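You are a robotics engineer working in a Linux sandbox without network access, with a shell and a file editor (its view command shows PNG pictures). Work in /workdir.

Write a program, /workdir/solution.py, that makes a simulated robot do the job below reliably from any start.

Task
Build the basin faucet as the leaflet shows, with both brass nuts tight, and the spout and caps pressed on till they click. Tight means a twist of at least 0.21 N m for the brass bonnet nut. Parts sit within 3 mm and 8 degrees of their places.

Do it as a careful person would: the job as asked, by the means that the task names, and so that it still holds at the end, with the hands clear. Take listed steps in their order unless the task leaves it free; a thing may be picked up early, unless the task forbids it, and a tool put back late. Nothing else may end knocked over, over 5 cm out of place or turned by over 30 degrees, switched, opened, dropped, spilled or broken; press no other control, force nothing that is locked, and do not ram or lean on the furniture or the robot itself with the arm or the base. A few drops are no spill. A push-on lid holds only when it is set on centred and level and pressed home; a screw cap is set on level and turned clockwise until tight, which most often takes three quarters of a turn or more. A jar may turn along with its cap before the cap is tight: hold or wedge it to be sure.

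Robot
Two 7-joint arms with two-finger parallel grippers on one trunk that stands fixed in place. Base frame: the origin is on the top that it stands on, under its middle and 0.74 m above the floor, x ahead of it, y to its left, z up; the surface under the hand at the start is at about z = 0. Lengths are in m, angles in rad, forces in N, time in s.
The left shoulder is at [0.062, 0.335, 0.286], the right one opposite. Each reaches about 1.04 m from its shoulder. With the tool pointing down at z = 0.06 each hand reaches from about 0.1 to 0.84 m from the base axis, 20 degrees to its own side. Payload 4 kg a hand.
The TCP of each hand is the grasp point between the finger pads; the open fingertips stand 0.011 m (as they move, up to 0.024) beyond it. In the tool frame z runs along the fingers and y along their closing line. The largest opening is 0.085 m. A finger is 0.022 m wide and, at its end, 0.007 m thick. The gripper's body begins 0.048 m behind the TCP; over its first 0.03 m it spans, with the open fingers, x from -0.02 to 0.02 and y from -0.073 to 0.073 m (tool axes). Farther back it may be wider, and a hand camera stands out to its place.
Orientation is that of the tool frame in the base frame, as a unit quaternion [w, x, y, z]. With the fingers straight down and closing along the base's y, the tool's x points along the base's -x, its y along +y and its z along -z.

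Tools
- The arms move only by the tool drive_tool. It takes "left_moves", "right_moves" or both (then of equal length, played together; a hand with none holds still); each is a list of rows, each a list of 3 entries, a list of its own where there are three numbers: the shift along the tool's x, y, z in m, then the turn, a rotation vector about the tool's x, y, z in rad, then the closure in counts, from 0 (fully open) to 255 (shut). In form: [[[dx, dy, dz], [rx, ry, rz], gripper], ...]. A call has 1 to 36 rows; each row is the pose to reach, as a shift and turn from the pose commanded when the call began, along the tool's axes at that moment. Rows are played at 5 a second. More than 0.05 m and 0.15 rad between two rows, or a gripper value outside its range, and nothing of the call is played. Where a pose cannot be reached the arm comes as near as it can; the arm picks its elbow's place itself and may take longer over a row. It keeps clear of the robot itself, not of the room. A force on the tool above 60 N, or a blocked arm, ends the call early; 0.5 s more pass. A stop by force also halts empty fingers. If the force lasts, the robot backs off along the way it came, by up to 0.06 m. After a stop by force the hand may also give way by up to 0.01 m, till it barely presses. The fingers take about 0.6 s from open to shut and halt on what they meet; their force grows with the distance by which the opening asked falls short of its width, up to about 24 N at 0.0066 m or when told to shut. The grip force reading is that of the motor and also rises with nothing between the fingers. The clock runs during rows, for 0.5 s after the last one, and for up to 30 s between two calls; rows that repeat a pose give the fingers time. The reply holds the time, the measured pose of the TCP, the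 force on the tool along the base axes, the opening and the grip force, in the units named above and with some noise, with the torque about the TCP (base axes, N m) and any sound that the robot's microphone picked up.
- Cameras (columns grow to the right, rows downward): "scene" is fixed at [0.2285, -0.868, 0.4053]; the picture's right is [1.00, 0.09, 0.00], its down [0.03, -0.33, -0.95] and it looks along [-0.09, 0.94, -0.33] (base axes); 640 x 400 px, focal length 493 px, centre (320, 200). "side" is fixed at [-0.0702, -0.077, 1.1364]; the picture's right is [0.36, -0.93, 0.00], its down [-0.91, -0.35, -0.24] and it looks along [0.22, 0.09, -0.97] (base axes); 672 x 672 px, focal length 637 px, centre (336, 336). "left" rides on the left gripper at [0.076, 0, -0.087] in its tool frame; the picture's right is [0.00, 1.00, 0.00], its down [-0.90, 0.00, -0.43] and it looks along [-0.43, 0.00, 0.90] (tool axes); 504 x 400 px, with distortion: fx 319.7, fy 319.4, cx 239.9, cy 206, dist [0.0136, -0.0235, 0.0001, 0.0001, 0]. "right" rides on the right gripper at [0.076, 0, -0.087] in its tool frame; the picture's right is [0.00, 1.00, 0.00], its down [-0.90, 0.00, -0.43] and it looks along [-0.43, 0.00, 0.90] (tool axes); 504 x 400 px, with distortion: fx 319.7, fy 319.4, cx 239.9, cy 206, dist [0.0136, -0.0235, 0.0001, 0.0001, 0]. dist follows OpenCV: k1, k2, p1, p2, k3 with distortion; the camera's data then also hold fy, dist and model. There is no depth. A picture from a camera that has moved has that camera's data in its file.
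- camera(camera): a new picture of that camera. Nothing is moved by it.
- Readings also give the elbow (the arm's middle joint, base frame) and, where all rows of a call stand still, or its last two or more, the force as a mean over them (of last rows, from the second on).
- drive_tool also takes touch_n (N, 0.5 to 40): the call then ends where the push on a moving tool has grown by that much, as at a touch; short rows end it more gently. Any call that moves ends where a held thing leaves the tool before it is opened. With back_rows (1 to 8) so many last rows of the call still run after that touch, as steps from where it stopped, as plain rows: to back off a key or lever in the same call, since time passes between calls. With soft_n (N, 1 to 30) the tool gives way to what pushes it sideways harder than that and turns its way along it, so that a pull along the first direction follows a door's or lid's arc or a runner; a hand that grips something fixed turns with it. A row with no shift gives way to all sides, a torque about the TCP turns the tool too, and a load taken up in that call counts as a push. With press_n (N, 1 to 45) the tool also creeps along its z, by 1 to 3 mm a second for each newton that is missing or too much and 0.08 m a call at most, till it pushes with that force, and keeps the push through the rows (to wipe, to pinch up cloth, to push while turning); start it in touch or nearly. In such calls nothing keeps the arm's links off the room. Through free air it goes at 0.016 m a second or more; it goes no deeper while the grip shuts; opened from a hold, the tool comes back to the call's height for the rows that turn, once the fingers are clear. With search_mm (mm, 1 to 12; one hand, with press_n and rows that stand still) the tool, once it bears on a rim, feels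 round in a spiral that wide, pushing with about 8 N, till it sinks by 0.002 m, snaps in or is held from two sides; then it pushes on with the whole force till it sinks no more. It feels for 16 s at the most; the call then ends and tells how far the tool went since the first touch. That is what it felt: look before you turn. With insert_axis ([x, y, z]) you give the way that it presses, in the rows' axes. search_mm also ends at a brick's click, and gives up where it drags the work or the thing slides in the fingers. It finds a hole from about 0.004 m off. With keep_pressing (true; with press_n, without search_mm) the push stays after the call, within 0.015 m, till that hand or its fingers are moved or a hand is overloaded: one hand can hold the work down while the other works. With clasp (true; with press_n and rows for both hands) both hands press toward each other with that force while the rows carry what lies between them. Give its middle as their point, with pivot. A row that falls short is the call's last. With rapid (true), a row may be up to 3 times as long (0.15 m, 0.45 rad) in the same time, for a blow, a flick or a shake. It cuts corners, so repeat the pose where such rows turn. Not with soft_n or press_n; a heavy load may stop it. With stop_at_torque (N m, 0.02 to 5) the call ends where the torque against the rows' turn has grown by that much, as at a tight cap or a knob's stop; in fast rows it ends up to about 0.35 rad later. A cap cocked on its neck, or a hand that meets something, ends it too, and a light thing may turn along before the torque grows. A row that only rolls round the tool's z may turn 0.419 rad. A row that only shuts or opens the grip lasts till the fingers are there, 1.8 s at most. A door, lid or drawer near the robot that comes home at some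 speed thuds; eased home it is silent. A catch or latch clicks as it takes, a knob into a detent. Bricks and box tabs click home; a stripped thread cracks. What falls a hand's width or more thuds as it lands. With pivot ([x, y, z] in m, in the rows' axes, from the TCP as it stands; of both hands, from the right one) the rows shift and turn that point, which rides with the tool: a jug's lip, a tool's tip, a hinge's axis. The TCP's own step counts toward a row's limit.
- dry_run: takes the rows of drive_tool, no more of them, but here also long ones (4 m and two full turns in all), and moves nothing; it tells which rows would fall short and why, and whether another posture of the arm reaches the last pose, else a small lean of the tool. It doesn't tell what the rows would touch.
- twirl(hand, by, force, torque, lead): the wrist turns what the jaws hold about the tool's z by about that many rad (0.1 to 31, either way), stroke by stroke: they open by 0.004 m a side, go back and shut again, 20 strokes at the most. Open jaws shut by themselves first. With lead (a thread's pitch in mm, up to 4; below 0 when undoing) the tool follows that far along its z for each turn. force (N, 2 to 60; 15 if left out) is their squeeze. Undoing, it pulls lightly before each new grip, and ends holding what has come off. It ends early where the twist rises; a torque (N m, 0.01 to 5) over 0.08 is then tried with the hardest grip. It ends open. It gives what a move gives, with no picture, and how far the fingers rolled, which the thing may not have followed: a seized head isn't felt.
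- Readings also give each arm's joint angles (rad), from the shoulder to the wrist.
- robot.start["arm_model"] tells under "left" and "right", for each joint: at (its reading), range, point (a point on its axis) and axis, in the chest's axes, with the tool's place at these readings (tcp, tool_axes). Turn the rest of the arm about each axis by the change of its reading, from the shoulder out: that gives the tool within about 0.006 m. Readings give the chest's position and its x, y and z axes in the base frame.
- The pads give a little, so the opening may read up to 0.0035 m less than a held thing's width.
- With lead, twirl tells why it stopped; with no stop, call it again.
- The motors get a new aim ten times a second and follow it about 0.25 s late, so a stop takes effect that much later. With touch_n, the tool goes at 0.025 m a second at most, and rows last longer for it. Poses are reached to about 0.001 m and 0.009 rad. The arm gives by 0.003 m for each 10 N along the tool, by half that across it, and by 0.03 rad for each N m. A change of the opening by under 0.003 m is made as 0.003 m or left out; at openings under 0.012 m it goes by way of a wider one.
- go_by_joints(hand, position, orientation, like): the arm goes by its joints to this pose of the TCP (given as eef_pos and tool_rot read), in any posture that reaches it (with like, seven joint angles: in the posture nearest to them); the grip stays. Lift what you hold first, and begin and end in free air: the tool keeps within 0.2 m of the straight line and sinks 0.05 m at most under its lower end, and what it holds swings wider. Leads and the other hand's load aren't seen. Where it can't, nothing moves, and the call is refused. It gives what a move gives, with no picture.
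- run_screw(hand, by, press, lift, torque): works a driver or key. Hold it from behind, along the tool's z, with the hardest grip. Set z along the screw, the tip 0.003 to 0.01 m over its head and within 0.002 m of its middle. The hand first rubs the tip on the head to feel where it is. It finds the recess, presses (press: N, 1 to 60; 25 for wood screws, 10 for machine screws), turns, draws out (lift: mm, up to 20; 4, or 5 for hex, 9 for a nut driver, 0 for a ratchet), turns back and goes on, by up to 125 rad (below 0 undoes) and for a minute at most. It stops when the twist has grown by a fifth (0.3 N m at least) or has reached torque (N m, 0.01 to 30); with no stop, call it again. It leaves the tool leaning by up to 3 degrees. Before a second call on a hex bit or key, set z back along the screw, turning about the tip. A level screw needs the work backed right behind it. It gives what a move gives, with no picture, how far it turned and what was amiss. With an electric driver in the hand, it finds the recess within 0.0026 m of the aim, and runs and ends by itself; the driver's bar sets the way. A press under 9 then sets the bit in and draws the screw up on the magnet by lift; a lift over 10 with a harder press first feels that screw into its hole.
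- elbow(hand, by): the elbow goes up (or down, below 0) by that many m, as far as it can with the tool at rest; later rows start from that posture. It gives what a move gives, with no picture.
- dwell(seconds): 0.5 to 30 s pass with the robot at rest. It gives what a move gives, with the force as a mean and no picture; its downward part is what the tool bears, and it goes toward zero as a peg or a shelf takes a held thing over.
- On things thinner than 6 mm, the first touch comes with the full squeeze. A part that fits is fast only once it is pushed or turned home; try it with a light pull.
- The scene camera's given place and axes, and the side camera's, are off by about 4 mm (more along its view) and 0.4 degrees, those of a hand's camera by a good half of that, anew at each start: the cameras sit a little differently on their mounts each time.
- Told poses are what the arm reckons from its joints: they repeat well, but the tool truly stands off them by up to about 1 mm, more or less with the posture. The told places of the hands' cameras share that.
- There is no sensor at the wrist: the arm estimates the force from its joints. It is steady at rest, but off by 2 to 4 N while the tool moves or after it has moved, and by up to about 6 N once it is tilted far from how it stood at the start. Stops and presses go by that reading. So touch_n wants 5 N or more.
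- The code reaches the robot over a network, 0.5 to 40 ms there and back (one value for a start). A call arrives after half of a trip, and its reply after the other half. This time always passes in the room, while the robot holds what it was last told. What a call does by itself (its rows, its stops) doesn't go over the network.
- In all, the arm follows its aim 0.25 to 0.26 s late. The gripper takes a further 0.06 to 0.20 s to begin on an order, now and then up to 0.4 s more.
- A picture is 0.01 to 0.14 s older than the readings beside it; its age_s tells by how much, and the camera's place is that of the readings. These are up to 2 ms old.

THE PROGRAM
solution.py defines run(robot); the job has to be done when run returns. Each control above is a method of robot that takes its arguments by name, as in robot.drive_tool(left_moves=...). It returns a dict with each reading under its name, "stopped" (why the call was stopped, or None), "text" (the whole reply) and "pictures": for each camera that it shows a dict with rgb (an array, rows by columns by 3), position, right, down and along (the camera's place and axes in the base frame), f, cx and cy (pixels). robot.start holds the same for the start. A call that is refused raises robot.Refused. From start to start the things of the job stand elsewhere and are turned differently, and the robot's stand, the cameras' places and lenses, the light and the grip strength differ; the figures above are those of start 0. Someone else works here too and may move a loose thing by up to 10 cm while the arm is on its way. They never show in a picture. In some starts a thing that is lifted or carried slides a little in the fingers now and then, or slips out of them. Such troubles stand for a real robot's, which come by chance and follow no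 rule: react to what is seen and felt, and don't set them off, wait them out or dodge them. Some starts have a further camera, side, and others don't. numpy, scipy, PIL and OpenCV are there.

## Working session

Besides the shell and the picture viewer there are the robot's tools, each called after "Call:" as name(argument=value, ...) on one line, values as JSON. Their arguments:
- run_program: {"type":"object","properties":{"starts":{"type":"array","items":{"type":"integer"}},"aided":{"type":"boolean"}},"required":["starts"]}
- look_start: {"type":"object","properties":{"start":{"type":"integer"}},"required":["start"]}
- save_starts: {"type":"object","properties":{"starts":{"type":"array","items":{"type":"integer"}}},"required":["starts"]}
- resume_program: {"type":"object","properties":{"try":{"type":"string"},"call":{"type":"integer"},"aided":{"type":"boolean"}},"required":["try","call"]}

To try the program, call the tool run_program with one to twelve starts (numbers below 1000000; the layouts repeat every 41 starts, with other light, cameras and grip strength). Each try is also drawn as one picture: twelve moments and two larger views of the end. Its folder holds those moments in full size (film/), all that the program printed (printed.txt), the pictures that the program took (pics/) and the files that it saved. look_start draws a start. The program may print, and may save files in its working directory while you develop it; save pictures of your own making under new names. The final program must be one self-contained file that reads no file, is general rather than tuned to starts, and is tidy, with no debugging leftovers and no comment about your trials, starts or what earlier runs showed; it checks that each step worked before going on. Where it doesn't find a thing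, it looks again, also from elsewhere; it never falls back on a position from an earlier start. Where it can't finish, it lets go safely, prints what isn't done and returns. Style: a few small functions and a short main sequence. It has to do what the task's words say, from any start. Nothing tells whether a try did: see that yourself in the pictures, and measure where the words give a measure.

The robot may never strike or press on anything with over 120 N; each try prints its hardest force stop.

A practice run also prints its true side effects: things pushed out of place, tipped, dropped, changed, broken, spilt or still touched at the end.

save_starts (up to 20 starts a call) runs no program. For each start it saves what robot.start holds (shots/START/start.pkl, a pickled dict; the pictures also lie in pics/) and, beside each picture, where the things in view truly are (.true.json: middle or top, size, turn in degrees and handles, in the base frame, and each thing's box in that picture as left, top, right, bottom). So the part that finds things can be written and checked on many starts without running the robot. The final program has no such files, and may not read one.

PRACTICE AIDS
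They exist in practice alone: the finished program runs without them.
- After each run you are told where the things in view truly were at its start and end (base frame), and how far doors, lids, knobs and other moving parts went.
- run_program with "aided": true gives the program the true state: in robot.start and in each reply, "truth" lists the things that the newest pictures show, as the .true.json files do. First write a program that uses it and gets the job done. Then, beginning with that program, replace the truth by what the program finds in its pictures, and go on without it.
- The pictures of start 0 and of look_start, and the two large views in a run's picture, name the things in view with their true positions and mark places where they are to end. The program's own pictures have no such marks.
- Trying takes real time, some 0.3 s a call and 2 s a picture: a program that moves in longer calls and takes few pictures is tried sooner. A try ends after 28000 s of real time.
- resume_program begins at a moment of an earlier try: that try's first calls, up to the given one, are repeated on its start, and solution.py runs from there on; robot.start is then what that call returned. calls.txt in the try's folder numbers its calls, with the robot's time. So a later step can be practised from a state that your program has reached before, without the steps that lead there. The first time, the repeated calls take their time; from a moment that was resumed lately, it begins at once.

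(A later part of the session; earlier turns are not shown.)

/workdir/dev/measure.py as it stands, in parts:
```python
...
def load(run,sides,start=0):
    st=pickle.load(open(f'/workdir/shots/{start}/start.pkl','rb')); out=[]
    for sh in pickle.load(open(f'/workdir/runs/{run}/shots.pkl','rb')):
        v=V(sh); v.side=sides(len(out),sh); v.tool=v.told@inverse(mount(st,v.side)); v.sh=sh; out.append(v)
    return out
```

Call:
run_program(starts=[1026,1027,1028,1030,1031,1032,1035,1036,1037,1039,1042,1043], aided=false)

```text
start 1026: the program ran to its end; ended at 1915 s after 1049 calls; force stops 0; side effects: none; picture: runs/030_start1026/film.png
truly, at the start (base frame, m): rubber seat middle [0.374, 0.432, 0.004], turned 0.0 degrees; red valve cartridge middle [0.384, 0.177, 0.031], turned -156.0 degrees; chrome valve cover middle [0.286, 0.242, 0.021], turned -33.0 degrees; cross handle middle [0.271, -0.19, 0.01], turned 178.0 degrees; rubber seat middle [0.398, 0.131, 0.004], turned 125.0 degrees; blue valve cartridge middle [0.599, 0.231, 0.031], turned -121.0 degrees; chrome valve cover middle [0.106, 0.204, 0.021], turned 115.0 degrees; cross handle middle [0.588, -0.348, 0.01], turned 124.0 degrees; nylon bushing middle [0.147, 0.036, 0.005], turned 151.0 degrees; chrome spout collar middle [0.385, -0.446, 0.007], turned 5.0 degrees; drain lift rod middle [0.423, 0.25, 0.062], turned -90.0 degrees; brass bonnet nut middle [0.414, 0.039, 0.009], turned 64.0 degrees; red index cap middle [0.222, -0.027, 0.007], turned 119.0 degrees; brass bonnet nut middle [0.453, 0.145, 0.009], turned -11.0 degrees; blue index cap middle [0.208, -0.087, 0.007], turned -65.0 degrees; chrome spout middle [0.257, -0.288, 0.013], turned -178.0 degrees
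truly, at the end (base frame, m): rubber seat middle [0.305, -0.071, 0.034], turned -68.0 degrees; red valve cartridge middle [0.305, 0.09, 0.069], turned -90.0 degrees; chrome valve cover middle [0.305, 0.09, 0.051], turned -62.0 degrees; cross handle middle [0.305, 0.09, 0.082], turned 180.0 degrees; rubber seat middle [0.305, 0.091, 0.034], turned 136.0 degrees; blue valve cartridge middle [0.305, -0.07, 0.069], turned -91.0 degrees; chrome valve cover middle [0.305, -0.069, 0.051], turned -140.0 degrees; cross handle middle [0.588, -0.348, 0.01], turned 124.0 degrees; nylon bushing middle [0.305, 0.01, 0.035], turned 75.0 degrees; chrome spout collar middle [0.305, 0.01, 0.037], turned 79.0 degrees; drain lift rod middle [0.423, 0.25, 0.062], turned -90.0 degrees; brass bonnet nut middle [0.305, 0.09, 0.055], turned 61.0 degrees; red index cap middle [0.451, -0.008, 0.007], turned 75.0 degrees; brass bonnet nut middle [0.305, -0.07, 0.055], turned -61.0 degrees; blue index cap middle [0.208, -0.087, 0.007], turned -65.0 degrees; chrome spout middle [0.254, 0.011, 0.089], turned -91.0 degrees
trouble: the fingers don't hold the red cap
trouble: no handle is seen
trouble: no handle is seen
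trouble: no handle is seen
trouble: no handle is seen
trouble: no handle is seen
trouble: no handle is seen
not done: handle, red cap, blue cap, rod

start 1027: the program ran to its end; ended at 2246 s after 1261 calls; force stops 0; side effects: none; picture: runs/030_start1027/film.png
truly, at the start (base frame, m): rubber seat middle [0.211, 0.435, 0.004], turned 15.0 degrees; red valve cartridge middle [0.186, 0.29, 0.031], turned 63.0 degrees; chrome valve cover middle [0.314, 0.359, 0.021], turned 63.0 degrees; cross handle middle [0.117, -0.186, 0.01], turned 15.0 degrees; rubber seat middle [0.349, 0.214, 0.004], turned 36.0 degrees; blue valve cartridge middle [0.325, 0.272, 0.031], turned 176.0 degrees; chrome valve cover middle [0.155, 0.455, 0.021], turned -172.0 degrees; cross handle middle [0.318, -0.172, 0.01], turned 0.0 degrees; nylon bushing middle [0.459, -0.003, 0.005], turned 1.0 degrees; chrome spout collar middle [0.124, -0.012, 0.007], turned -85.0 degrees; drain lift rod middle [0.414, 0.323, 0.062], turned -94.0 degrees; brass bonnet nut middle [0.425, 0.067, 0.009], turned -160.0 degrees; red index cap middle [0.556, -0.271, 0.007], turned 169.0 degrees; brass bonnet nut middle [0.328, 0.548, 0.009], turned -85.0 degrees; blue index cap middle [0.233, -0.173, 0.007], turned -79.0 degrees; chrome spout middle [0.284, -0.386, 0.013], turned -74.0 degrees
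truly, at the end (base frame, m): rubber seat middle [0.305, -0.021, 0.034], turned -168.0 degrees; red valve cartridge middle [0.305, 0.14, 0.069], turned 89.0 degrees; chrome valve cover middle [0.305, 0.14, 0.051], turned 32.0 degrees; cross handle middle [0.305, -0.02, 0.082], turned 0.0 degrees; rubber seat middle [0.305, 0.141, 0.034], turned 12.0 degrees; blue valve cartridge middle [0.305, -0.02, 0.069], turned 89.0 degrees; chrome valve cover middle [0.305, -0.02, 0.051], turned 102.0 degrees; cross handle middle [0.305, 0.139, 0.082], turned 0.0 degrees; nylon bushing middle [0.305, 0.06, 0.035], turned 1.0 degrees; chrome spout collar middle [0.305, 0.06, 0.037], turned -96.0 degrees; drain lift rod middle [0.345, 0.059, 0.087], turned -120.0 degrees; brass bonnet nut middle [0.305, 0.14, 0.055], turned 161.0 degrees; red index cap middle [0.305, 0.14, 0.099], turned -135.0 degrees; brass bonnet nut middle [0.305, -0.02, 0.055], turned 105.0 degrees; blue index cap middle [0.305, -0.02, 0.099], turned -49.0 degrees; chrome spout middle [0.254, 0.061, 0.089], turned -91.0 degrees
trouble: the fingers don't hold the seat
trouble: the fingers don't hold the cover
trouble: the fingers don't hold the cover
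trouble: the fingers don't hold the collar
trouble: the fingers don't hold the handle

start 1028: the program ran to its end; ended at 1535 s after 897 calls; force stops 0; side effects: none; picture: runs/030_start1028/film.png
truly, at the start (base frame, m): rubber seat middle [0.503, -0.145, 0.004], turned -173.0 degrees; red valve cartridge middle [0.896, 0.148, 0.031], turned -169.0 degrees; chrome valve cover middle [0.874, 0.069, 0.021], turned 127.0 degrees; cross handle middle [0.418, 0.211, 0.01], turned -112.0 degrees; rubber seat middle [0.807, -0.116, 0.004], turned -10.0 degrees; blue valve cartridge middle [0.747, 0.05, 0.031], turned 44.0 degrees; chrome valve cover middle [0.775, -0.242, 0.021], turned 150.0 degrees; cross handle middle [0.145, -0.16, 0.01], turned -123.0 degrees; nylon bushing middle [0.41, 0.125, 0.005], turned 160.0 degrees; chrome spout collar middle [0.613, -0.102, 0.007], turned -157.0 degrees; drain lift rod middle [0.799, -0.046, 0.062], turned 174.0 degrees; brass bonnet nut middle [0.538, 0.139, 0.009], turned 74.0 degrees; red index cap middle [0.329, -0.141, 0.007], turned -110.0 degrees; brass bonnet nut middle [0.762, 0.251, 0.009], turned 47.0 degrees; blue index cap middle [0.354, -0.056, 0.007], turned 43.0 degrees; chrome spout middle [0.275, 0.032, 0.013], turned -123.0 degrees
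truly, at the end (base frame, m): rubber seat middle [0.59, 0.045, 0.034], turned -176.0 degrees; red valve cartridge middle [0.59, 0.045, 0.069], turned 178.0 degrees; chrome valve cover middle [0.59, 0.045, 0.051], turned 22.0 degrees; cross handle middle [0.43, 0.045, 0.082], turned -90.0 degrees; rubber seat middle [0.43, 0.045, 0.034], turned 107.0 degrees; blue valve cartridge middle [0.43, 0.045, 0.069], turned -1.0 degrees; chrome valve cover middle [0.43, 0.045, 0.051], turned -150.0 degrees; cross handle middle [0.59, 0.045, 0.082], turned 0.0 degrees; nylon bushing middle [0.51, 0.045, 0.035], turned 160.0 degrees; chrome spout collar middle [0.51, 0.044, 0.037], turned -157.0 degrees; drain lift rod middle [0.511, 0.005, 0.087], turned -166.0 degrees; brass bonnet nut middle [0.43, 0.045, 0.055], turned 54.0 degrees; red index cap middle [0.59, 0.045, 0.099], turned -113.0 degrees; brass bonnet nut middle [0.59, 0.045, 0.055], turned -3.0 degrees; blue index cap middle [0.43, 0.045, 0.099], turned 58.0 degrees; chrome spout middle [0.511, 0.096, 0.089], turned 179.0 degrees

start 1030: the program ran to its end; ended at 1482 s after 844 calls; force stops 0; side effects: none; picture: runs/030_start1030/film.png
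truly, at the start (base frame, m): rubber seat middle [0.428, 0.069, 0.004], turned 161.0 degrees; red valve cartridge middle [0.613, 0.264, 0.031], turned -178.0 degrees; chrome valve cover middle [0.243, 0.472, 0.021], turned 16.0 degrees; cross handle middle [0.363, -0.502, 0.01], turned -136.0 degrees; rubber seat middle [0.214, 0.343, 0.004], turned 95.0 degrees; blue valve cartridge middle [0.393, 0.359, 0.031], turned 141.0 degrees; chrome valve cover middle [0.273, 0.21, 0.021], turned -143.0 degrees; cross handle middle [0.179, -0.401, 0.01], turned -82.0 degrees; nylon bushing middle [0.462, -0.105, 0.005], turned -166.0 degrees; chrome spout collar middle [0.21, 0.064, 0.007], turned 127.0 degrees; drain lift rod middle [0.448, 0.163, 0.062], turned -81.0 degrees; brass bonnet nut middle [0.444, 0.463, 0.009], turned -45.0 degrees; red index cap middle [0.303, -0.254, 0.007], turned -165.0 degrees; brass bonnet nut middle [0.357, 0.218, 0.009], turned 54.0 degrees; blue index cap middle [0.44, -0.057, 0.007], turned -101.0 degrees; chrome spout middle [0.247, -0.194, 0.013], turned -117.0 degrees
truly, at the end (base frame, m): rubber seat middle [0.305, 0.09, 0.034], turned 168.0 degrees; red valve cartridge middle [0.305, 0.09, 0.069], turned -92.0 degrees; chrome valve cover middle [0.305, 0.09, 0.051], turned -60.0 degrees; cross handle middle [0.305, 0.09, 0.082], turned 0.0 degrees; rubber seat middle [0.305, -0.069, 0.034], turned 57.0 degrees; blue valve cartridge middle [0.305, -0.07, 0.069], turned 89.0 degrees; chrome valve cover middle [0.305, -0.07, 0.051], turned -158.0 degrees; cross handle middle [0.305, -0.07, 0.082], turned -180.0 degrees; chrome spout collar middle [0.305, 0.01, 0.037], turned 112.0 degrees; drain lift rod middle [0.344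, 0.01, 0.087], turned -90.0 degrees; brass bonnet nut middle [0.305, 0.09, 0.055], turned -151.0 degrees; red index cap middle [0.305, 0.09, 0.099], turned -137.0 degrees; brass bonnet nut middle [0.305, -0.07, 0.055], turned 57.0 degrees; blue index cap middle [0.305, -0.07, 0.099], turned -116.0 degrees; chrome spout middle [0.254, 0.011, 0.089], turned -91.0 degrees

start 1031: the program ran to its end; ended at 2200 s after 1211 calls; force stops 0; side effects: none; picture: runs/030_start1031/film.png
truly, at the start (base frame, m): rubber seat middle [0.19, -0.235, 0.004], turned 50.0 degrees; red valve cartridge middle [0.263, 0.0, 0.031], turned -175.0 degrees; chrome valve cover middle [0.111, 0.033, 0.021], turned -30.0 degrees; cross handle middle [0.083, -0.589, 0.01], turned 176.0 degrees; rubber seat middle [0.322, 0.088, 0.004], turned 165.0 degrees; blue valve cartridge middle [0.388, -0.13, 0.031], turned -48.0 degrees; chrome valve cover middle [0.09, -0.13, 0.021], turned 0.0 degrees; cross handle middle [0.463, -0.733, 0.01], turned 27.0 degrees; nylon bushing middle [0.071, -0.24, 0.005], turned -149.0 degrees; chrome spout collar middle [0.262, -0.683, 0.007], turned -41.0 degrees; drain lift rod middle [0.444, -0.056, 0.062], turned -83.0 degrees; brass bonnet nut middle [0.359, 0.193, 0.009], turned 11.0 degrees; red index cap middle [0.533, -0.552, 0.007], turned 37.0 degrees; brass bonnet nut middle [0.405, -0.2, 0.009], turned -95.0 degrees; blue index cap middle [0.207, -0.398, 0.007], turned 155.0 degrees; chrome spout middle [0.403, -0.38, 0.02], turned 0.0 degrees
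truly, at the end (base frame, m): rubber seat middle [0.305, -0.321, 0.034], turned 49.0 degrees; red valve cartridge middle [0.305, -0.16, 0.069], turned -90.0 degrees; chrome valve cover middle [0.305, -0.32, 0.051], turned 16.0 degrees; cross handle middle [0.305, -0.32, 0.082], turned -90.0 degrees; rubber seat middle [0.305, -0.159, 0.034], turned 139.0 degrees; blue valve cartridge middle [0.305, -0.32, 0.069], turned -91.0 degrees; chrome valve cover middle [0.305, -0.16, 0.051], turned 46.0 degrees; cross handle middle [0.305, -0.16, 0.082], turned -180.0 degrees; nylon bushing middle [0.305, -0.24, 0.035], turned -164.0 degrees; chrome spout collar middle [0.305, -0.24, 0.037], turned 46.0 degrees; drain lift rod middle [0.345, -0.241, 0.087], turned -45.0 degrees; brass bonnet nut middle [0.305, -0.16, 0.055], turned -25.0 degrees; red index cap middle [0.305, -0.16, 0.099], turned 97.0 degrees; brass bonnet nut middle [0.305, -0.32, 0.055], turned -130.0 degrees; blue index cap middle [0.305, -0.32, 0.099], turned 172.0 degrees; chrome spout middle [0.254, -0.239, 0.089], turned -91.0 degrees
trouble: the fingers don't hold the cover
trouble: the fingers don't hold the cover
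trouble: the fingers don't hold the handle
trouble: the fingers don't hold the handle

start 1032: the program ran to its end; ended at 1588 s after 921 calls; force stops 0; side effects: none; picture: runs/030_start1032/film.png
truly, at the start (base frame, m): rubber seat middle [0.171, 0.288, 0.004], turned -160.0 degrees; red valve cartridge middle [0.132, 0.033, 0.031], turned -80.0 degrees; chrome valve cover middle [0.279, 0.38, 0.021], turned -42.0 degrees; cross handle middle [0.296, -0.376, 0.01], turned -66.0 degrees; rubber seat middle [0.42, 0.117, 0.004], turned 134.0 degrees; blue valve cartridge middle [0.083, 0.14, 0.031], turned -74.0 degrees; chrome valve cover middle [0.319, 0.18, 0.021], turned -130.0 degrees; cross handle middle [0.331, -0.266, 0.01], turned -143.0 degrees; nylon bushing middle [0.209, -0.398, 0.005], turned -124.0 degrees; chrome spout collar middle [0.428, -0.127, 0.007], turned 41.0 degrees; drain lift rod middle [0.411, 0.204, 0.062], turned -83.0 degrees; brass bonnet nut middle [0.455, 0.395, 0.009], turned -75.0 degrees; red index cap middle [0.145, -0.255, 0.007], turned 120.0 degrees; brass bonnet nut middle [0.239, -0.028, 0.009], turned 82.0 degrees; blue index cap middle [0.494, -0.44, 0.007], turned -9.0 degrees; chrome spout middle [0.484, -0.322, 0.018], turned -4.0 degrees
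truly, at the end (base frame, m): rubber seat middle [0.304, -0.12, 0.034], turned -138.0 degrees; red valve cartridge middle [0.305, 0.04, 0.069], turned -91.0 degrees; chrome valve cover middle [0.304, 0.04, 0.051], turned -82.0 degrees; cross handle middle [0.305, -0.12, 0.082], turned -1.0 degrees; rubber seat middle [0.305, 0.04, 0.034], turned 103.0 degrees; blue valve cartridge middle [0.305, -0.12, 0.069], turned -92.0 degrees; chrome valve cover middle [0.305, -0.12, 0.051], turned 170.0 degrees; cross handle middle [0.305, 0.04, 0.082], turned -90.0 degrees; nylon bushing middle [0.305, -0.04, 0.035], turned -65.0 degrees; chrome spout collar middle [0.305, -0.04, 0.037], turned 26.0 degrees; drain lift rod middle [0.344, -0.039, 0.087], turned -148.0 degrees; brass bonnet nut middle [0.305, 0.04, 0.055], turned -169.0 degrees; red index cap middle [0.305, 0.04, 0.099], turned 94.0 degrees; brass bonnet nut middle [0.305, -0.12, 0.055], turned 152.0 degrees; blue index cap middle [0.305, -0.12, 0.099], turned 63.0 degrees; chrome spout middle [0.254, -0.039, 0.089], turned -91.0 degrees
trouble: the fingers don't hold the blue cartridge

start 1035: the program ran to its end; ended at 2012 s after 1157 calls; force stops 0; side effects: none; picture: runs/030_start1035/film.png
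truly, at the start (base frame, m): rubber seat middle [0.177, 0.226, 0.004], turned 35.0 degrees; red valve cartridge middle [0.217, 0.507, 0.031], turned 148.0 degrees; chrome valve cover middle [0.267, 0.597, 0.021], turned 125.0 degrees; cross handle middle [0.331, 0.038, 0.01], turned 146.0 degrees; rubber seat middle [0.193, 0.418, 0.004], turned 148.0 degrees; blue valve cartridge middle [0.273, 0.719, 0.031], turned 38.0 degrees; chrome valve cover middle [0.403, 0.408, 0.021], turned -66.0 degrees; cross handle middle [0.337, -0.086, 0.01], turned 94.0 degrees; nylon bushing middle [0.157, -0.028, 0.005], turned 92.0 degrees; chrome spout collar middle [0.297, -0.184, 0.007], turned 2.0 degrees; drain lift rod middle [0.378, 0.551, 0.062], turned -119.0 degrees; brass bonnet nut middle [0.1, 0.414, 0.009], turned 70.0 degrees; red index cap middle [0.121, -0.07, 0.007], turned 168.0 degrees; brass bonnet nut middle [0.442, 0.208, 0.009], turned -109.0 degrees; blue index cap middle [0.415, 0.314, 0.007], turned -93.0 degrees; chrome spout middle [0.149, -0.075, 0.013], turned 52.0 degrees
truly, at the end (base frame, m): rubber seat middle [0.305, 0.179, 0.034], turned -59.0 degrees; red valve cartridge middle [0.305, 0.34, 0.069], turned 88.0 degrees; chrome valve cover middle [0.305, 0.18, 0.051], turned -28.0 degrees; cross handle middle [0.305, 0.34, 0.082], turned -90.0 degrees; rubber seat middle [0.305, 0.339, 0.034], turned 135.0 degrees; blue valve cartridge middle [0.305, 0.18, 0.069], turned -91.0 degrees; chrome valve cover middle [0.305, 0.341, 0.051], turned -51.0 degrees; cross handle middle [0.305, 0.18, 0.082], turned 89.0 degrees; nylon bushing middle [0.306, 0.26, 0.035], turned -58.0 degrees; chrome spout collar middle [0.305, 0.26, 0.037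], turned 32.0 degrees; drain lift rod middle [0.345, 0.261, 0.087], turned -180.0 degrees; red index cap middle [0.305, 0.34, 0.099], turned -112.0 degrees; brass bonnet nut middle [0.305, 0.34, 0.055], turned -130.0 degrees; blue index cap middle [0.305, 0.18, 0.099], turned -141.0 degrees; chrome spout middle [0.254, 0.26, 0.089], turned -90.0 degrees
trouble: the seat isn't in its place
trouble: the fingers don't hold the cover

start 1036: the program ran to its end; ended at 1892 s after 1074 calls; force stops 0; side effects: none; picture: runs/030_start1036/film.png
truly, at the start (base frame, m): rubber seat middle [0.187, 0.253, 0.004], turned 167.0 degrees; red valve cartridge middle [0.184, 0.004, 0.031], turned 172.0 degrees; chrome valve cover middle [0.165, 0.068, 0.021], turned 55.0 degrees; cross handle middle [0.289, -0.553, 0.01], turned 10.0 degrees; rubber seat middle [0.428, -0.082, 0.004], turned 162.0 degrees; blue valve cartridge middle [0.623, 0.23, 0.031], turned 5.0 degrees; chrome valve cover middle [0.392, 0.353, 0.021], turned 125.0 degrees; cross handle middle [0.429, -0.216, 0.01], turned 83.0 degrees; nylon bushing middle [0.303, -0.628, 0.005], turned 12.0 degrees; chrome spout collar middle [0.152, -0.281, 0.007], turned 27.0 degrees; drain lift rod middle [0.343, 0.094, 0.062], turned -109.0 degrees; brass bonnet nut middle [0.51, 0.095, 0.009], turned -137.0 degrees; red index cap middle [0.31, -0.455, 0.007], turned -169.0 degrees; brass bonnet nut middle [0.129, -0.128, 0.009], turned -132.0 degrees; blue index cap middle [0.354, -0.464, 0.007], turned -29.0 degrees; chrome spout middle [0.199, -0.515, 0.013], turned 86.0 degrees
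truly, at the end (base frame, m): rubber seat middle [0.304, -0.22, 0.034], turned -150.0 degrees; red valve cartridge middle [0.305, -0.06, 0.069], turned 89.0 degrees; chrome valve cover middle [0.305, -0.22, 0.051], turned 58.0 degrees; cross handle middle [0.305, -0.06, 0.082], turned 89.0 degrees; rubber seat middle [0.305, -0.06, 0.034], turned -176.0 degrees; blue valve cartridge middle [0.305, -0.22, 0.069], turned -91.0 degrees; chrome valve cover middle [0.305, -0.06, 0.051], turned 135.0 degrees; cross handle middle [0.305, -0.22, 0.082], turned 90.0 degrees; nylon bushing middle [0.305, -0.14, 0.035], turned 86.0 degrees; chrome spout collar middle [0.304, -0.14, 0.037], turned 26.0 degrees; drain lift rod middle [0.344, -0.14, 0.087], turned -165.0 degrees; brass bonnet nut middle [0.305, -0.06, 0.055], turned -157.0 degrees; red index cap middle [0.305, -0.06, 0.099], turned -110.0 degrees; brass bonnet nut middle [0.305, -0.22, 0.055], turned -137.0 degrees; blue index cap middle [0.305, -0.22, 0.099], turned 52.0 degrees; chrome spout middle [0.254, -0.14, 0.089], turned -90.0 degrees
trouble: the seat isn't in its place
trouble: the seat isn't in its place

start 1037: the program ran to its end; ended at 1672 s after 950 calls; force stops 0; side effects: none; picture: runs/030_start1037/film.png
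truly, at the start (base frame, m): rubber seat middle [0.358, 0.236, 0.004], turned -14.0 degrees; red valve cartridge middle [0.18, 0.019, 0.031], turned 20.0 degrees; chrome valve cover middle [0.424, 0.064, 0.021], turned 25.0 degrees; cross handle middle [0.213, -0.168, 0.01], turned -12.0 degrees; rubber seat middle [0.288, 0.323, 0.004], turned -169.0 degrees; blue valve cartridge middle [0.218, 0.309, 0.031], turned 176.0 degrees; chrome valve cover middle [0.544, 0.482, 0.021], turned 26.0 degrees; cross handle middle [0.554, -0.239, 0.01], turned 40.0 degrees; nylon bushing middle [0.294, -0.41, 0.005], turned 179.0 degrees; chrome spout collar middle [0.168, -0.349, 0.007], turned 55.0 degrees; drain lift rod middle [0.368, 0.348, 0.062], turned -103.0 degrees; brass bonnet nut middle [0.137, 0.195, 0.009], turned -98.0 degrees; red index cap middle [0.225, -0.302, 0.007], turned -85.0 degrees; brass bonnet nut middle [0.406, 0.194, 0.009], turned 2.0 degrees; blue index cap middle [0.187, 0.098, 0.007], turned -85.0 degrees; chrome spout middle [0.403, -0.288, 0.023], turned -116.0 degrees
truly, at the end (base frame, m): rubber seat middle [0.306, 0.14, 0.034], turned -14.0 degrees; red valve cartridge middle [0.305, 0.14, 0.069], turned -91.0 degrees; chrome valve cover middle [0.306, 0.14, 0.051], turned 44.0 degrees; cross handle middle [0.305, -0.02, 0.082], turned -1.0 degrees; rubber seat middle [0.305, -0.02, 0.034], turned -177.0 degrees; blue valve cartridge middle [0.305, -0.02, 0.069], turned 88.0 degrees; chrome valve cover middle [0.305, -0.02, 0.051], turned -48.0 degrees; cross handle middle [0.305, 0.14, 0.082], turned 90.0 degrees; nylon bushing middle [0.305, 0.06, 0.035], turned -136.0 degrees; chrome spout collar middle [0.306, 0.06, 0.037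], turned 24.0 degrees; drain lift rod middle [0.345, 0.06, 0.087], turned -150.0 degrees; brass bonnet nut middle [0.305, 0.14, 0.055], turned -127.0 degrees; red index cap middle [0.305, 0.14, 0.099], turned -24.0 degrees; brass bonnet nut middle [0.305, -0.02, 0.055], turned -18.0 degrees; blue index cap middle [0.305, -0.02, 0.099], turned -175.0 degrees; chrome spout middle [0.254, 0.061, 0.089], turned -92.0 degrees
trouble: the fingers don't hold the cover

start 1039: the program ran to its end; ended at 1797 s after 995 calls; force stops 0; side effects: none; picture: runs/030_start1039/film.png
truly, at the start (base frame, m): rubber seat middle [0.606, -0.074, 0.004], turned -130.0 degrees; red valve cartridge middle [0.544, 0.273, 0.031], turned 23.0 degrees; chrome valve cover middle [0.759, 0.021, 0.021], turned -180.0 degrees; cross handle middle [0.137, 0.181, 0.01], turned -139.0 degrees; rubber seat middle [0.739, 0.151, 0.004], turned 62.0 degrees; blue valve cartridge middle [0.662, 0.105, 0.01], turned -39.0 degrees; chrome valve cover middle [0.995, 0.167, 0.021], turned 95.0 degrees; cross handle middle [0.03, -0.148, 0.01], turned 71.0 degrees; nylon bushing middle [0.399, -0.103, 0.005], turned 123.0 degrees; chrome spout collar middle [0.342, -0.055, 0.007], turned 86.0 degrees; drain lift rod middle [0.776, -0.122, 0.062], turned -161.0 degrees; brass bonnet nut middle [0.627, 0.283, 0.009], turned -161.0 degrees; red index cap middle [0.347, 0.247, 0.007], turned 21.0 degrees; brass bonnet nut middle [0.911, 0.127, 0.009], turned -56.0 degrees; blue index cap middle [0.463, -0.127, 0.007], turned -99.0 degrees; chrome spout middle [0.383, 0.27, 0.013], turned 155.0 degrees
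truly, at the end (base frame, m): rubber seat middle [0.59, 0.046, 0.034], turned -104.0 degrees; red valve cartridge middle [0.59, 0.045, 0.069], turned -2.0 degrees; chrome valve cover middle [0.43, 0.045, 0.051], turned 165.0 degrees; cross handle middle [0.59, 0.045, 0.082], turned -90.0 degrees; rubber seat middle [0.431, 0.045, 0.034], turned 21.0 degrees; blue valve cartridge middle [0.43, 0.045, 0.069], turned -1.0 degrees; chrome valve cover middle [0.591, 0.045, 0.051], turned 79.0 degrees; cross handle middle [0.43, 0.045, 0.082], turned 0.0 degrees; nylon bushing middle [0.51, 0.045, 0.035], turned 153.0 degrees; chrome spout collar middle [0.51, 0.045, 0.037], turned 101.0 degrees; drain lift rod middle [0.51, 0.006, 0.087], turned -150.0 degrees; brass bonnet nut middle [0.43, 0.045, 0.055], turned 120.0 degrees; red index cap middle [0.59, 0.045, 0.099], turned 6.0 degrees; brass bonnet nut middle [0.59, 0.045, 0.055], turned -121.0 degrees; blue index cap middle [0.43, 0.045, 0.099], turned -84.0 degrees; chrome spout middle [0.511, 0.096, 0.089], turned 179.0 degrees
trouble: the fingers don't hold the seat

start 1042: the program ran to its end; ended at 1747 s after 992 calls; force stops 0; side effects: none; picture: runs/030_start1042/film.png
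truly, at the start (base frame, m): rubber seat middle [0.491, 0.517, 0.004], turned 61.0 degrees; red valve cartridge middle [0.078, 0.509, 0.031], turned -75.0 degrees; chrome valve cover middle [0.287, 0.691, 0.021], turned 11.0 degrees; cross handle middle [0.079, -0.212, 0.01], turned -141.0 degrees; rubber seat middle [0.256, 0.39, 0.004], turned 8.0 degrees; blue valve cartridge middle [0.339, 0.38, 0.031], turned 82.0 degrees; chrome valve cover middle [0.236, 0.467, 0.021], turned 93.0 degrees; cross handle middle [0.234, -0.222, 0.01], turned 55.0 degrees; nylon bushing middle [0.118, 0.129, 0.005], turned -85.0 degrees; chrome spout collar middle [0.376, 0.29, 0.007], turned -148.0 degrees; drain lift rod middle [0.321, 0.455, 0.062], turned -109.0 degrees; brass bonnet nut middle [0.091, 0.19, 0.009], turned -40.0 degrees; red index cap middle [0.215, -0.119, 0.007], turned -107.0 degrees; brass bonnet nut middle [0.231, 0.537, 0.009], turned -157.0 degrees; blue index cap middle [0.161, 0.197, 0.007], turned -70.0 degrees; chrome spout middle [0.353, 0.024, 0.013], turned 84.0 degrees
truly, at the end (base frame, m): rubber seat middle [0.255, 0.13, 0.034], turned -15.0 degrees; red valve cartridge middle [0.255, 0.29, 0.069], turned 89.0 degrees; chrome valve cover middle [0.255, 0.13, 0.051], turned -169.0 degrees; cross handle middle [0.255, 0.13, 0.082], turned 90.0 degrees; rubber seat middle [0.255, 0.29, 0.034], turned -2.0 degrees; blue valve cartridge middle [0.255, 0.13, 0.069], turned -91.0 degrees; chrome valve cover middle [0.255, 0.29, 0.051], turned 48.0 degrees; cross handle middle [0.255, 0.29, 0.082], turned 90.0 degrees; nylon bushing middle [0.255, 0.21, 0.035], turned -145.0 degrees; chrome spout collar middle [0.255, 0.21, 0.037], turned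 -134.0 degrees; drain lift rod middle [0.295, 0.21, 0.087], turned -150.0 degrees; brass bonnet nut middle [0.255, 0.13, 0.055], turned -94.0 degrees; red index cap middle [0.255, 0.29, 0.099], turned -62.0 degrees; blue index cap middle [0.255, 0.13, 0.099], turned -69.0 degrees; chrome spout middle [0.204, 0.211, 0.089], turned -91.0 degrees

start 1043: the program ran to its end; ended at 1610 s after 934 calls; force stops 0; side effects: none; picture: runs/030_start1043/film.png
truly, at the start (base frame, m): rubber seat middle [0.199, 0.339, 0.004], turned 52.0 degrees; red valve cartridge middle [0.36, 0.578, 0.031], turned 71.0 degrees; chrome valve cover middle [0.324, 0.448, 0.021], turned 19.0 degrees; cross handle middle [0.368, -0.318, 0.01], turned -87.0 degrees; rubber seat middle [0.192, 0.184, 0.004], turned 138.0 degrees; blue valve cartridge middle [0.529, 0.501, 0.031], turned -101.0 degrees; chrome valve cover middle [0.269, 0.329, 0.021], turned -112.0 degrees; cross handle middle [0.233, -0.045, 0.01], turned 1.0 degrees; nylon bushing middle [0.138, -0.006, 0.005], turned 66.0 degrees; chrome spout collar middle [0.368, -0.223, 0.007], turned -79.0 degrees; drain lift rod middle [0.438, 0.365, 0.062], turned -95.0 degrees; brass bonnet nut middle [0.303, 0.548, 0.009], turned 20.0 degrees; red index cap middle [0.153, -0.224, 0.007], turned -78.0 degrees; brass bonnet nut middle [0.404, 0.26, 0.009], turned -66.0 degrees; blue index cap middle [0.493, 0.061, 0.007], turned -23.0 degrees; chrome spout middle [0.47, -0.105, 0.013], turned 147.0 degrees
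truly, at the end (base frame, m): rubber seat middle [0.306, 0.24, 0.034], turned 22.0 degrees; red valve cartridge middle [0.305, 0.24, 0.069], turned -91.0 degrees; chrome valve cover middle [0.305, 0.24, 0.051], turned 34.0 degrees; cross handle middle [0.305, 0.24, 0.082], turned 0.0 degrees; rubber seat middle [0.305, 0.08, 0.034], turned 116.0 degrees; blue valve cartridge middle [0.305, 0.08, 0.069], turned 87.0 degrees; chrome valve cover middle [0.305, 0.081, 0.051], turned -128.0 degrees; cross handle middle [0.305, 0.08, 0.082], turned 0.0 degrees; nylon bushing middle [0.305, 0.16, 0.035], turned 20.0 degrees; chrome spout collar middle [0.305, 0.16, 0.037], turned -34.0 degrees; drain lift rod middle [0.345, 0.162, 0.087], turned -105.0 degrees; brass bonnet nut middle [0.305, 0.24, 0.055], turned -50.0 degrees; red index cap middle [0.305, 0.24, 0.099], turned -93.0 degrees; brass bonnet nut middle [0.305, 0.08, 0.055], turned -168.0 degrees; blue index cap middle [0.305, 0.08, 0.099], turned -38.0 degrees; chrome spout middle [0.254, 0.161, 0.089], turned -91.0 degrees
```

View /workdir/runs/030_start1026/film.png

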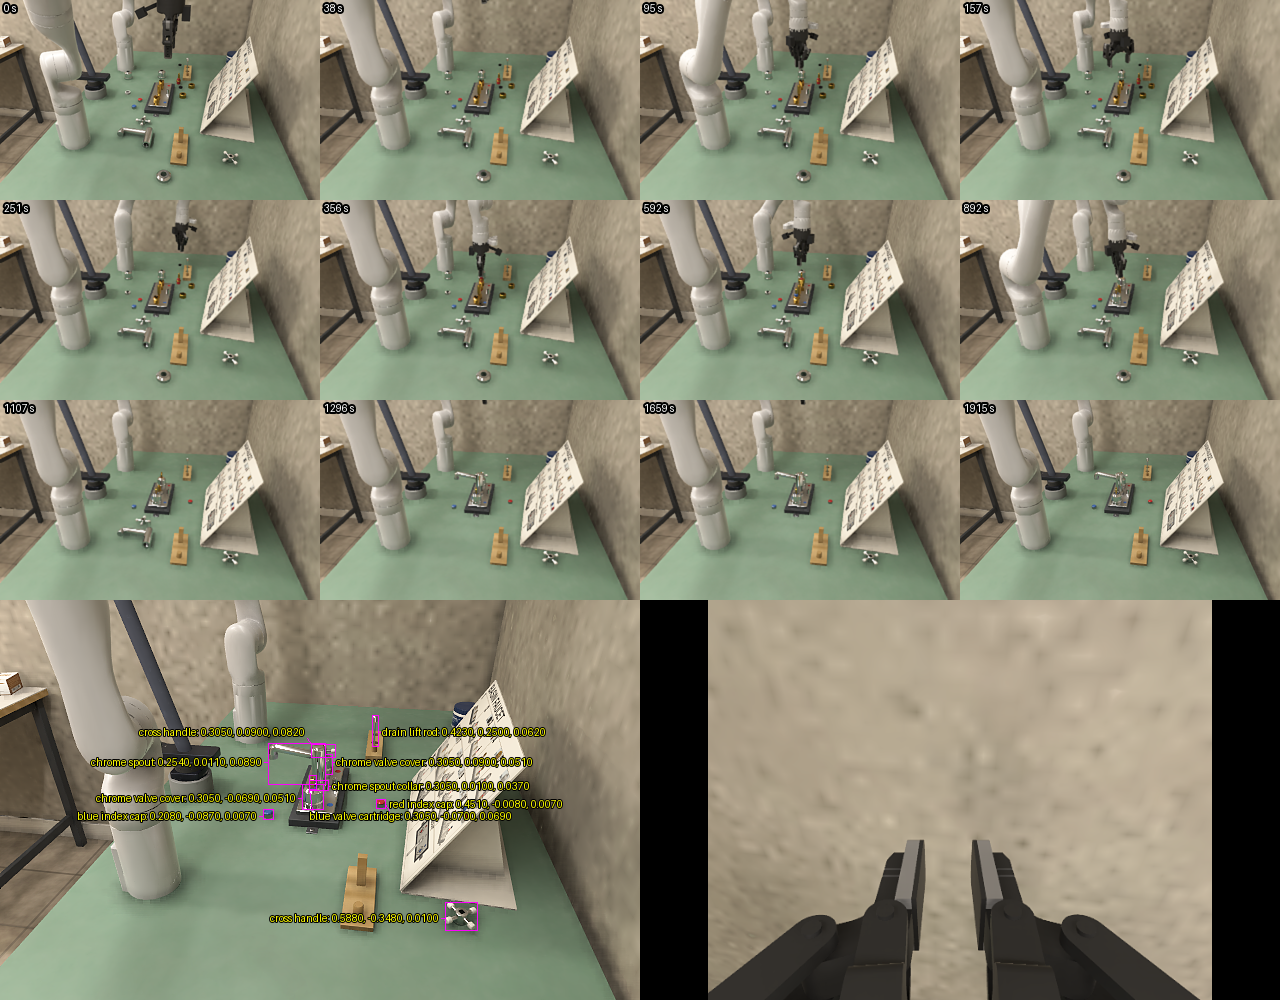

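```bash
cd /workdir
cp solution.py out/solution_030.py; ls runs/030_start1026 runs/030_start1026/pics | tr '\n' ' ' | cut -c1-600; echo; head -12 runs/030_start1026/calls.txt | cut -c1-300; cat runs/030_start1026/pics/008_left.json | head -40
```

```text
runs/030_start1026: calls.txt film film.png pics printed.txt solution.py  runs/030_start1026/pics: 000_left.json 000_left.png 000_right.json 000_right.png 000_scene.json 000_scene.png 000_side.json 000_side.png 008_left.json 008_left.png 012_left.json 012_left.png 015_left.json 015_left.png 019_left.json 019_left.png 025_left.json 025_left.png 031_left.json 031_left.png 037_left.json 037_left.png 044_right.json 044_right.png 048_right.json 048_right.png 051_right.json 051_right.png 055_right.json 055_right.png 061_right.json 061_right.png 067_right.json 067_right.png 073_right.json 073_right.p

1 7.3 s go_by_joints
2 15.9 s go_by_joints
3 16.6 s drive_tool
4 17.5 s drive_tool
5 18.5 s dwell
6 18.6 s camera
7 20.6 s go_by_joints
8 21.7 s dwell
9 21.7 s camera
10 23.9 s go_by_joints
11 25.0 s dwell
12 25.0 s camera
{"position": [0.3823, 0.2699, 0.5195], "right": [-0.1385, -0.937, -0.3209], "down": [-0.9227, 0.0044, 0.3855], "along": [-0.3598, 0.3494, -0.8652], "f": 319.7, "cx": 239.9, "cy": 206.0, "fy": 319.4, "dist": [0.0136, -0.0235, 0.0001, 0.0001, 0], "model": "radial", "age_s": 0.019}
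```

```bash
cd /workdir/runs/030_start1026; ls film; python - <<'E'
import glob,json,cv2,numpy as np,os
fs=sorted(glob.glob('pics/*_right.png'),key=lambda f:int(os.path.basename(f).split('_')[0]))
P=np.array([.588,-.348,.01]); out=[]
for f in fs:
    j=json.load(open(f[:-3]+'json')); d=P-j['position']; z=d@j['along']; u=j['cx']+j['f']*(d@j['right'])/z; v=j['cy']+j['f']*(d@j['down'])/z
    if z>0 and 0<u<504 and 0<v<400 and j['position'][2]>.4: out.append((f,u,v,j['position']))
print(len(out)); ims=[]
for f,u,v,p in out[:3]+out[3:12]:
    print(f,int(u),int(v),p); im=cv2.imread(f); cv2.circle(im,(int(u),int(v)),30,(255,0,255),1); cv2.putText(im,f[5:],(5,20),0,.6,(0,0,255),2); ims.append(im)
ims+= [0*ims[0]]*(-len(ims)%3)
cv2.imwrite('/workdir/out/a.png',np.vstack([np.hstack(ims[k:k+3]) for k in range(0,len(ims),3)]))
E
```

```text
00_0s.png
01_38s.png
02_95s.png
03_157s.png
04_251s.png
05_356s.png
06_592s.png
07_892s.png
08_1107s.png
09_1296s.png
10_1659s.png
11_1915s.png
29
pics/000_right.png 185 260 [0.3014, -0.2632, 0.4179]
pics/048_right.png 141 118 [0.4512, -0.2693, 0.5202]
pics/051_right.png 284 273 [0.5711, -0.2198, 0.5205]
pics/055_right.png 454 327 [0.5705, -0.0497, 0.5206]
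pics/061_right.png 336 103 [0.5311, -0.1693, 0.5204]
pics/619_right.png 140 105 [0.4895, -0.2415, 0.4587]
pics/622_right.png 292 281 [0.61, -0.1922, 0.4583]
pics/625_right.png 488 341 [0.6104, -0.0218, 0.4582]
pics/630_right.png 352 92 [0.5688, -0.1411, 0.4589]
pics/810_right.png 141 112 [0.4294, -0.2525, 0.4889]
pics/813_right.png 290 273 [0.5506, -0.2004, 0.4878]
pics/816_right.png 469 325 [0.5504, -0.0311, 0.4877]
```

View /workdir/out/a.png

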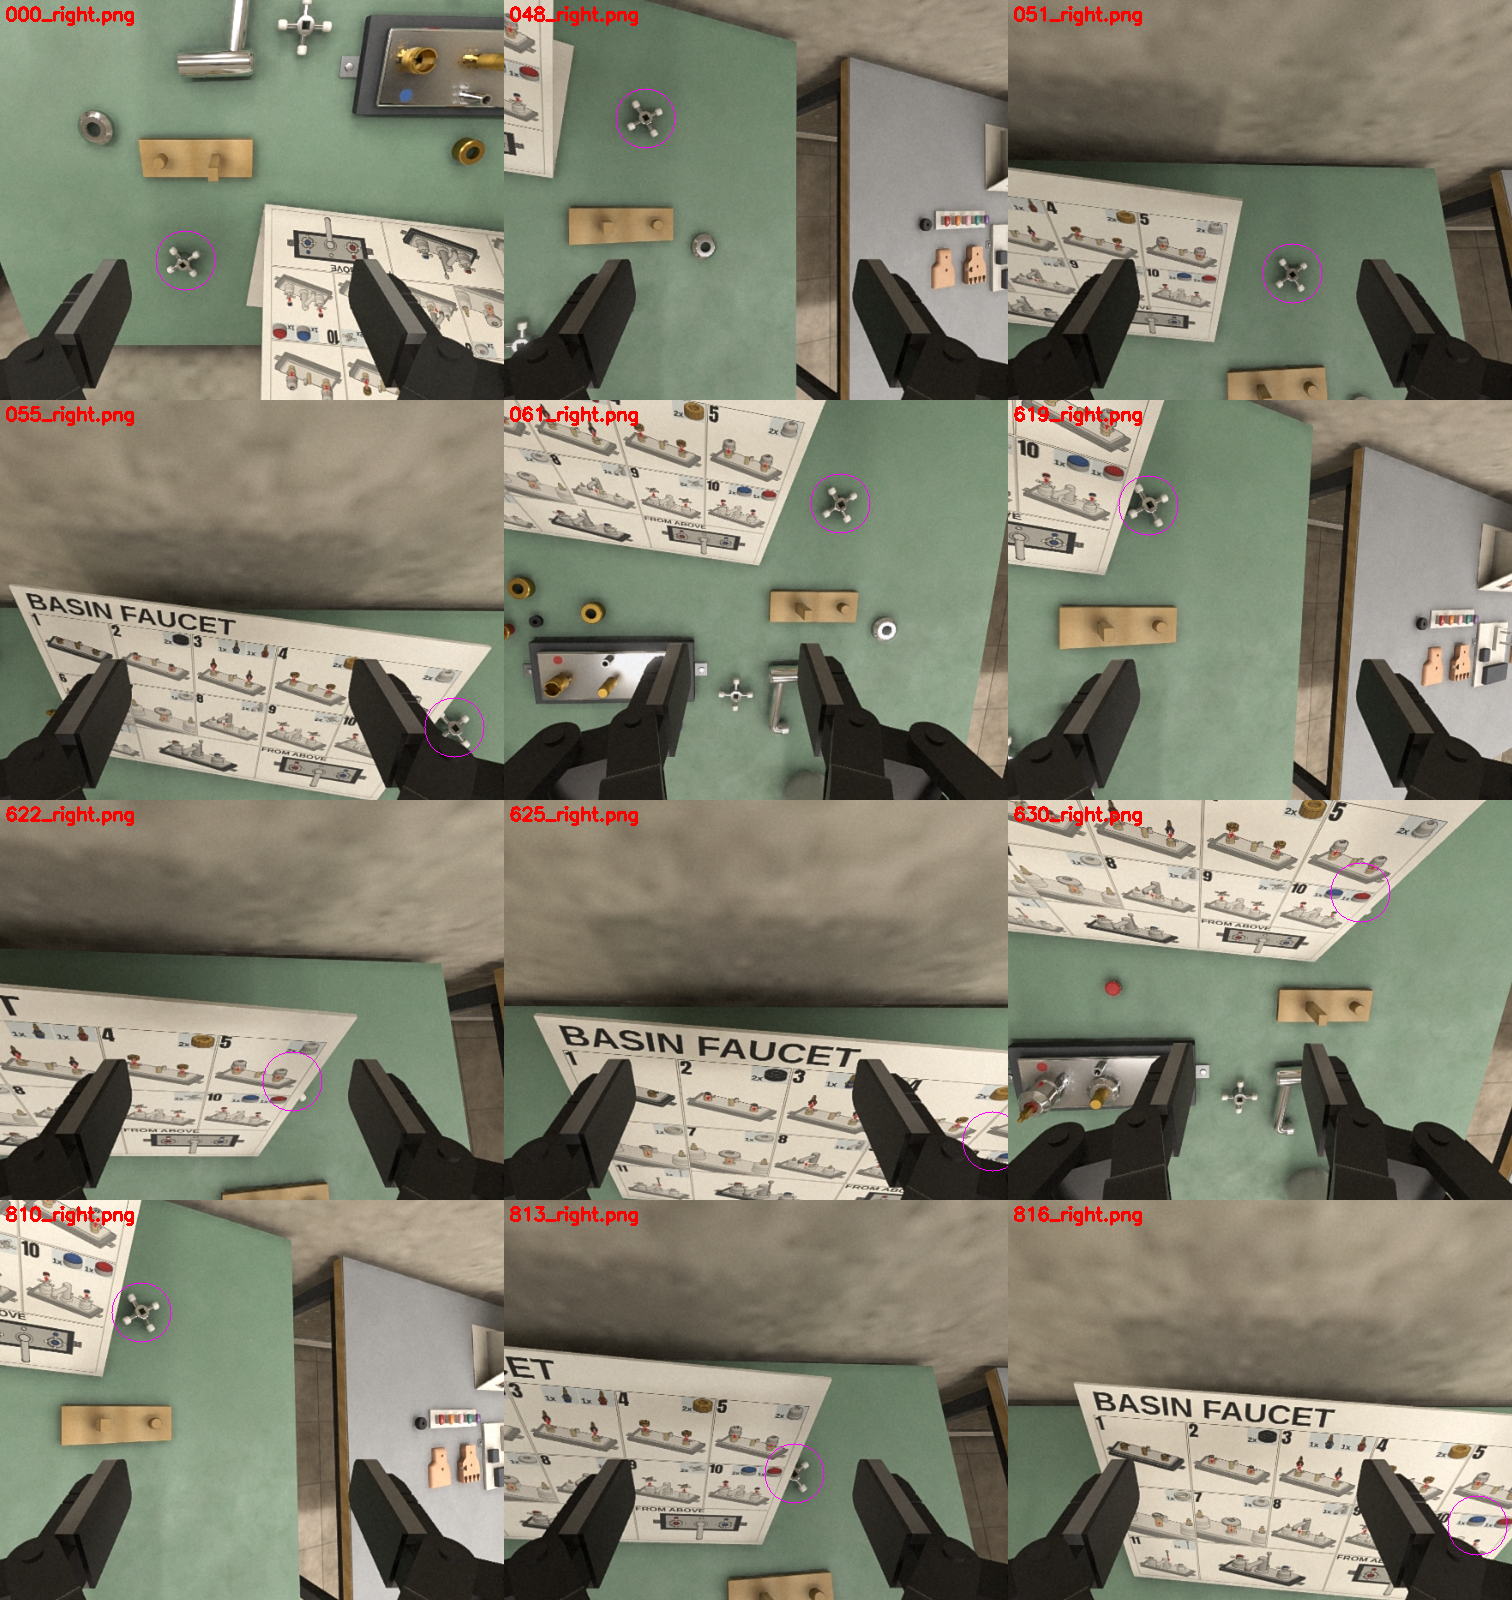

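```bash
cd /workdir/runs/030_start1026; python - <<'E'
import glob,json,cv2,numpy as np,os
calls={int(l.split()[0]):float(l.split()[1]) for l in open('calls.txt') if l.strip() and l.split()[0].isdigit()}
fs=sorted(glob.glob('pics/*.png'),key=lambda f:int(os.path.basename(f).split('_')[0]))
for f in fs:
    n=int(os.path.basename(f).split('_')[0]); t=calls.get(n,0)
    if 200<t<620: print(f[5:-4],t,json.load(open(f[:-3]+'json'))['position'],end=' | ')
ims=[cv2.imread('film/'+f) for f in ('04_251s.png','05_356s.png','06_592s.png','07_892s.png')]
print(ims[0].shape)
cv2.imwrite('/workdir/out/a.png',np.vstack([np.hstack(ims[:2]),np.hstack(ims[2:])]))
E
```

```text
101_left 214.3 [0.3592, 0.063, 0.2679] | 105_left 219.5 [0.2524, 0.0632, 0.2681] | 108_left 222.6 [0.2521, -0.0442, 0.2688] | 112_left 230.3 [0.3594, -0.0445, 0.2678] | 119_left 235.9 [0.3614, 0.0649, 0.2066] | 123_left 239.5 [0.4649, 0.093, 0.2069] | 129_left 246.6 [0.4645, 0.0934, 0.1177] | 135_left 256.9 [0.2679, 0.0237, 0.219] | 138_left 261.3 [0.3716, 0.0515, 0.219] | 141_left 263.5 [0.3714, 0.0526, 0.181] | 155_left 284.4 [0.372, 0.0523, 0.26] | 163_left 292.6 [0.4133, 0.3661, 0.2069] | 166_left 296.0 [0.4408, 0.4696, 0.2068] | 173_left 305.1 [0.4406, 0.4703, 0.1181] | 180_left 315.6 [0.254, -0.1245, 0.2195] | 183_left 318.4 [0.3603, -0.1234, 0.2187] | 186_left 324.4 [0.3602, -0.1229, 0.1804] | 196_left 334.8 [0.361, -0.1229, 0.2597] | 202_left 357.5 [0.4154, 0.1068, 0.2395] | 205_left 367.7 [0.4545, 0.2071, 0.2389] | 212_left 376.0 [0.4541, 0.207, 0.1495] | 217_left 380.1 [0.3063, 0.0136, 0.2501] | 221_left 384.8 [0.3813, 0.0894, 0.2499] | 224_left 387.5 [0.3814, 0.0895, 0.2115] | 239_left 408.6 [0.3824, 0.0888, 0.2501] | 242_left 411.5 [0.306, 0.165, 0.2496] | 246_left 416.7 [0.3055, 0.165, 0.2115] | 265_left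 442.8 [0.3054, 0.1656, 0.2768] | 272_left 449.6 [0.6686, 0.1992, 0.2391] | 275_left 453.0 [0.6301, 0.2989, 0.2391] | 281_left 462.1 [0.6375, 0.296, 0.1489] | 287_left 468.8 [0.3819, -0.07, 0.2496] | 290_left 473.4 [0.3063, 0.0058, 0.2492] | 293_left 476.2 [0.3064, 0.0057, 0.2118] | 313_left 590.9 [0.3061, 0.006, 0.2765] | 319_left 604.9 [0.4878, 0.0575, 0.205] | 322_left 610.2 [0.3949, 0.1111, 0.2044] | 329_left 618.9 [0.3955, 0.1125, 0.1155] | (400, 640, 3)
```

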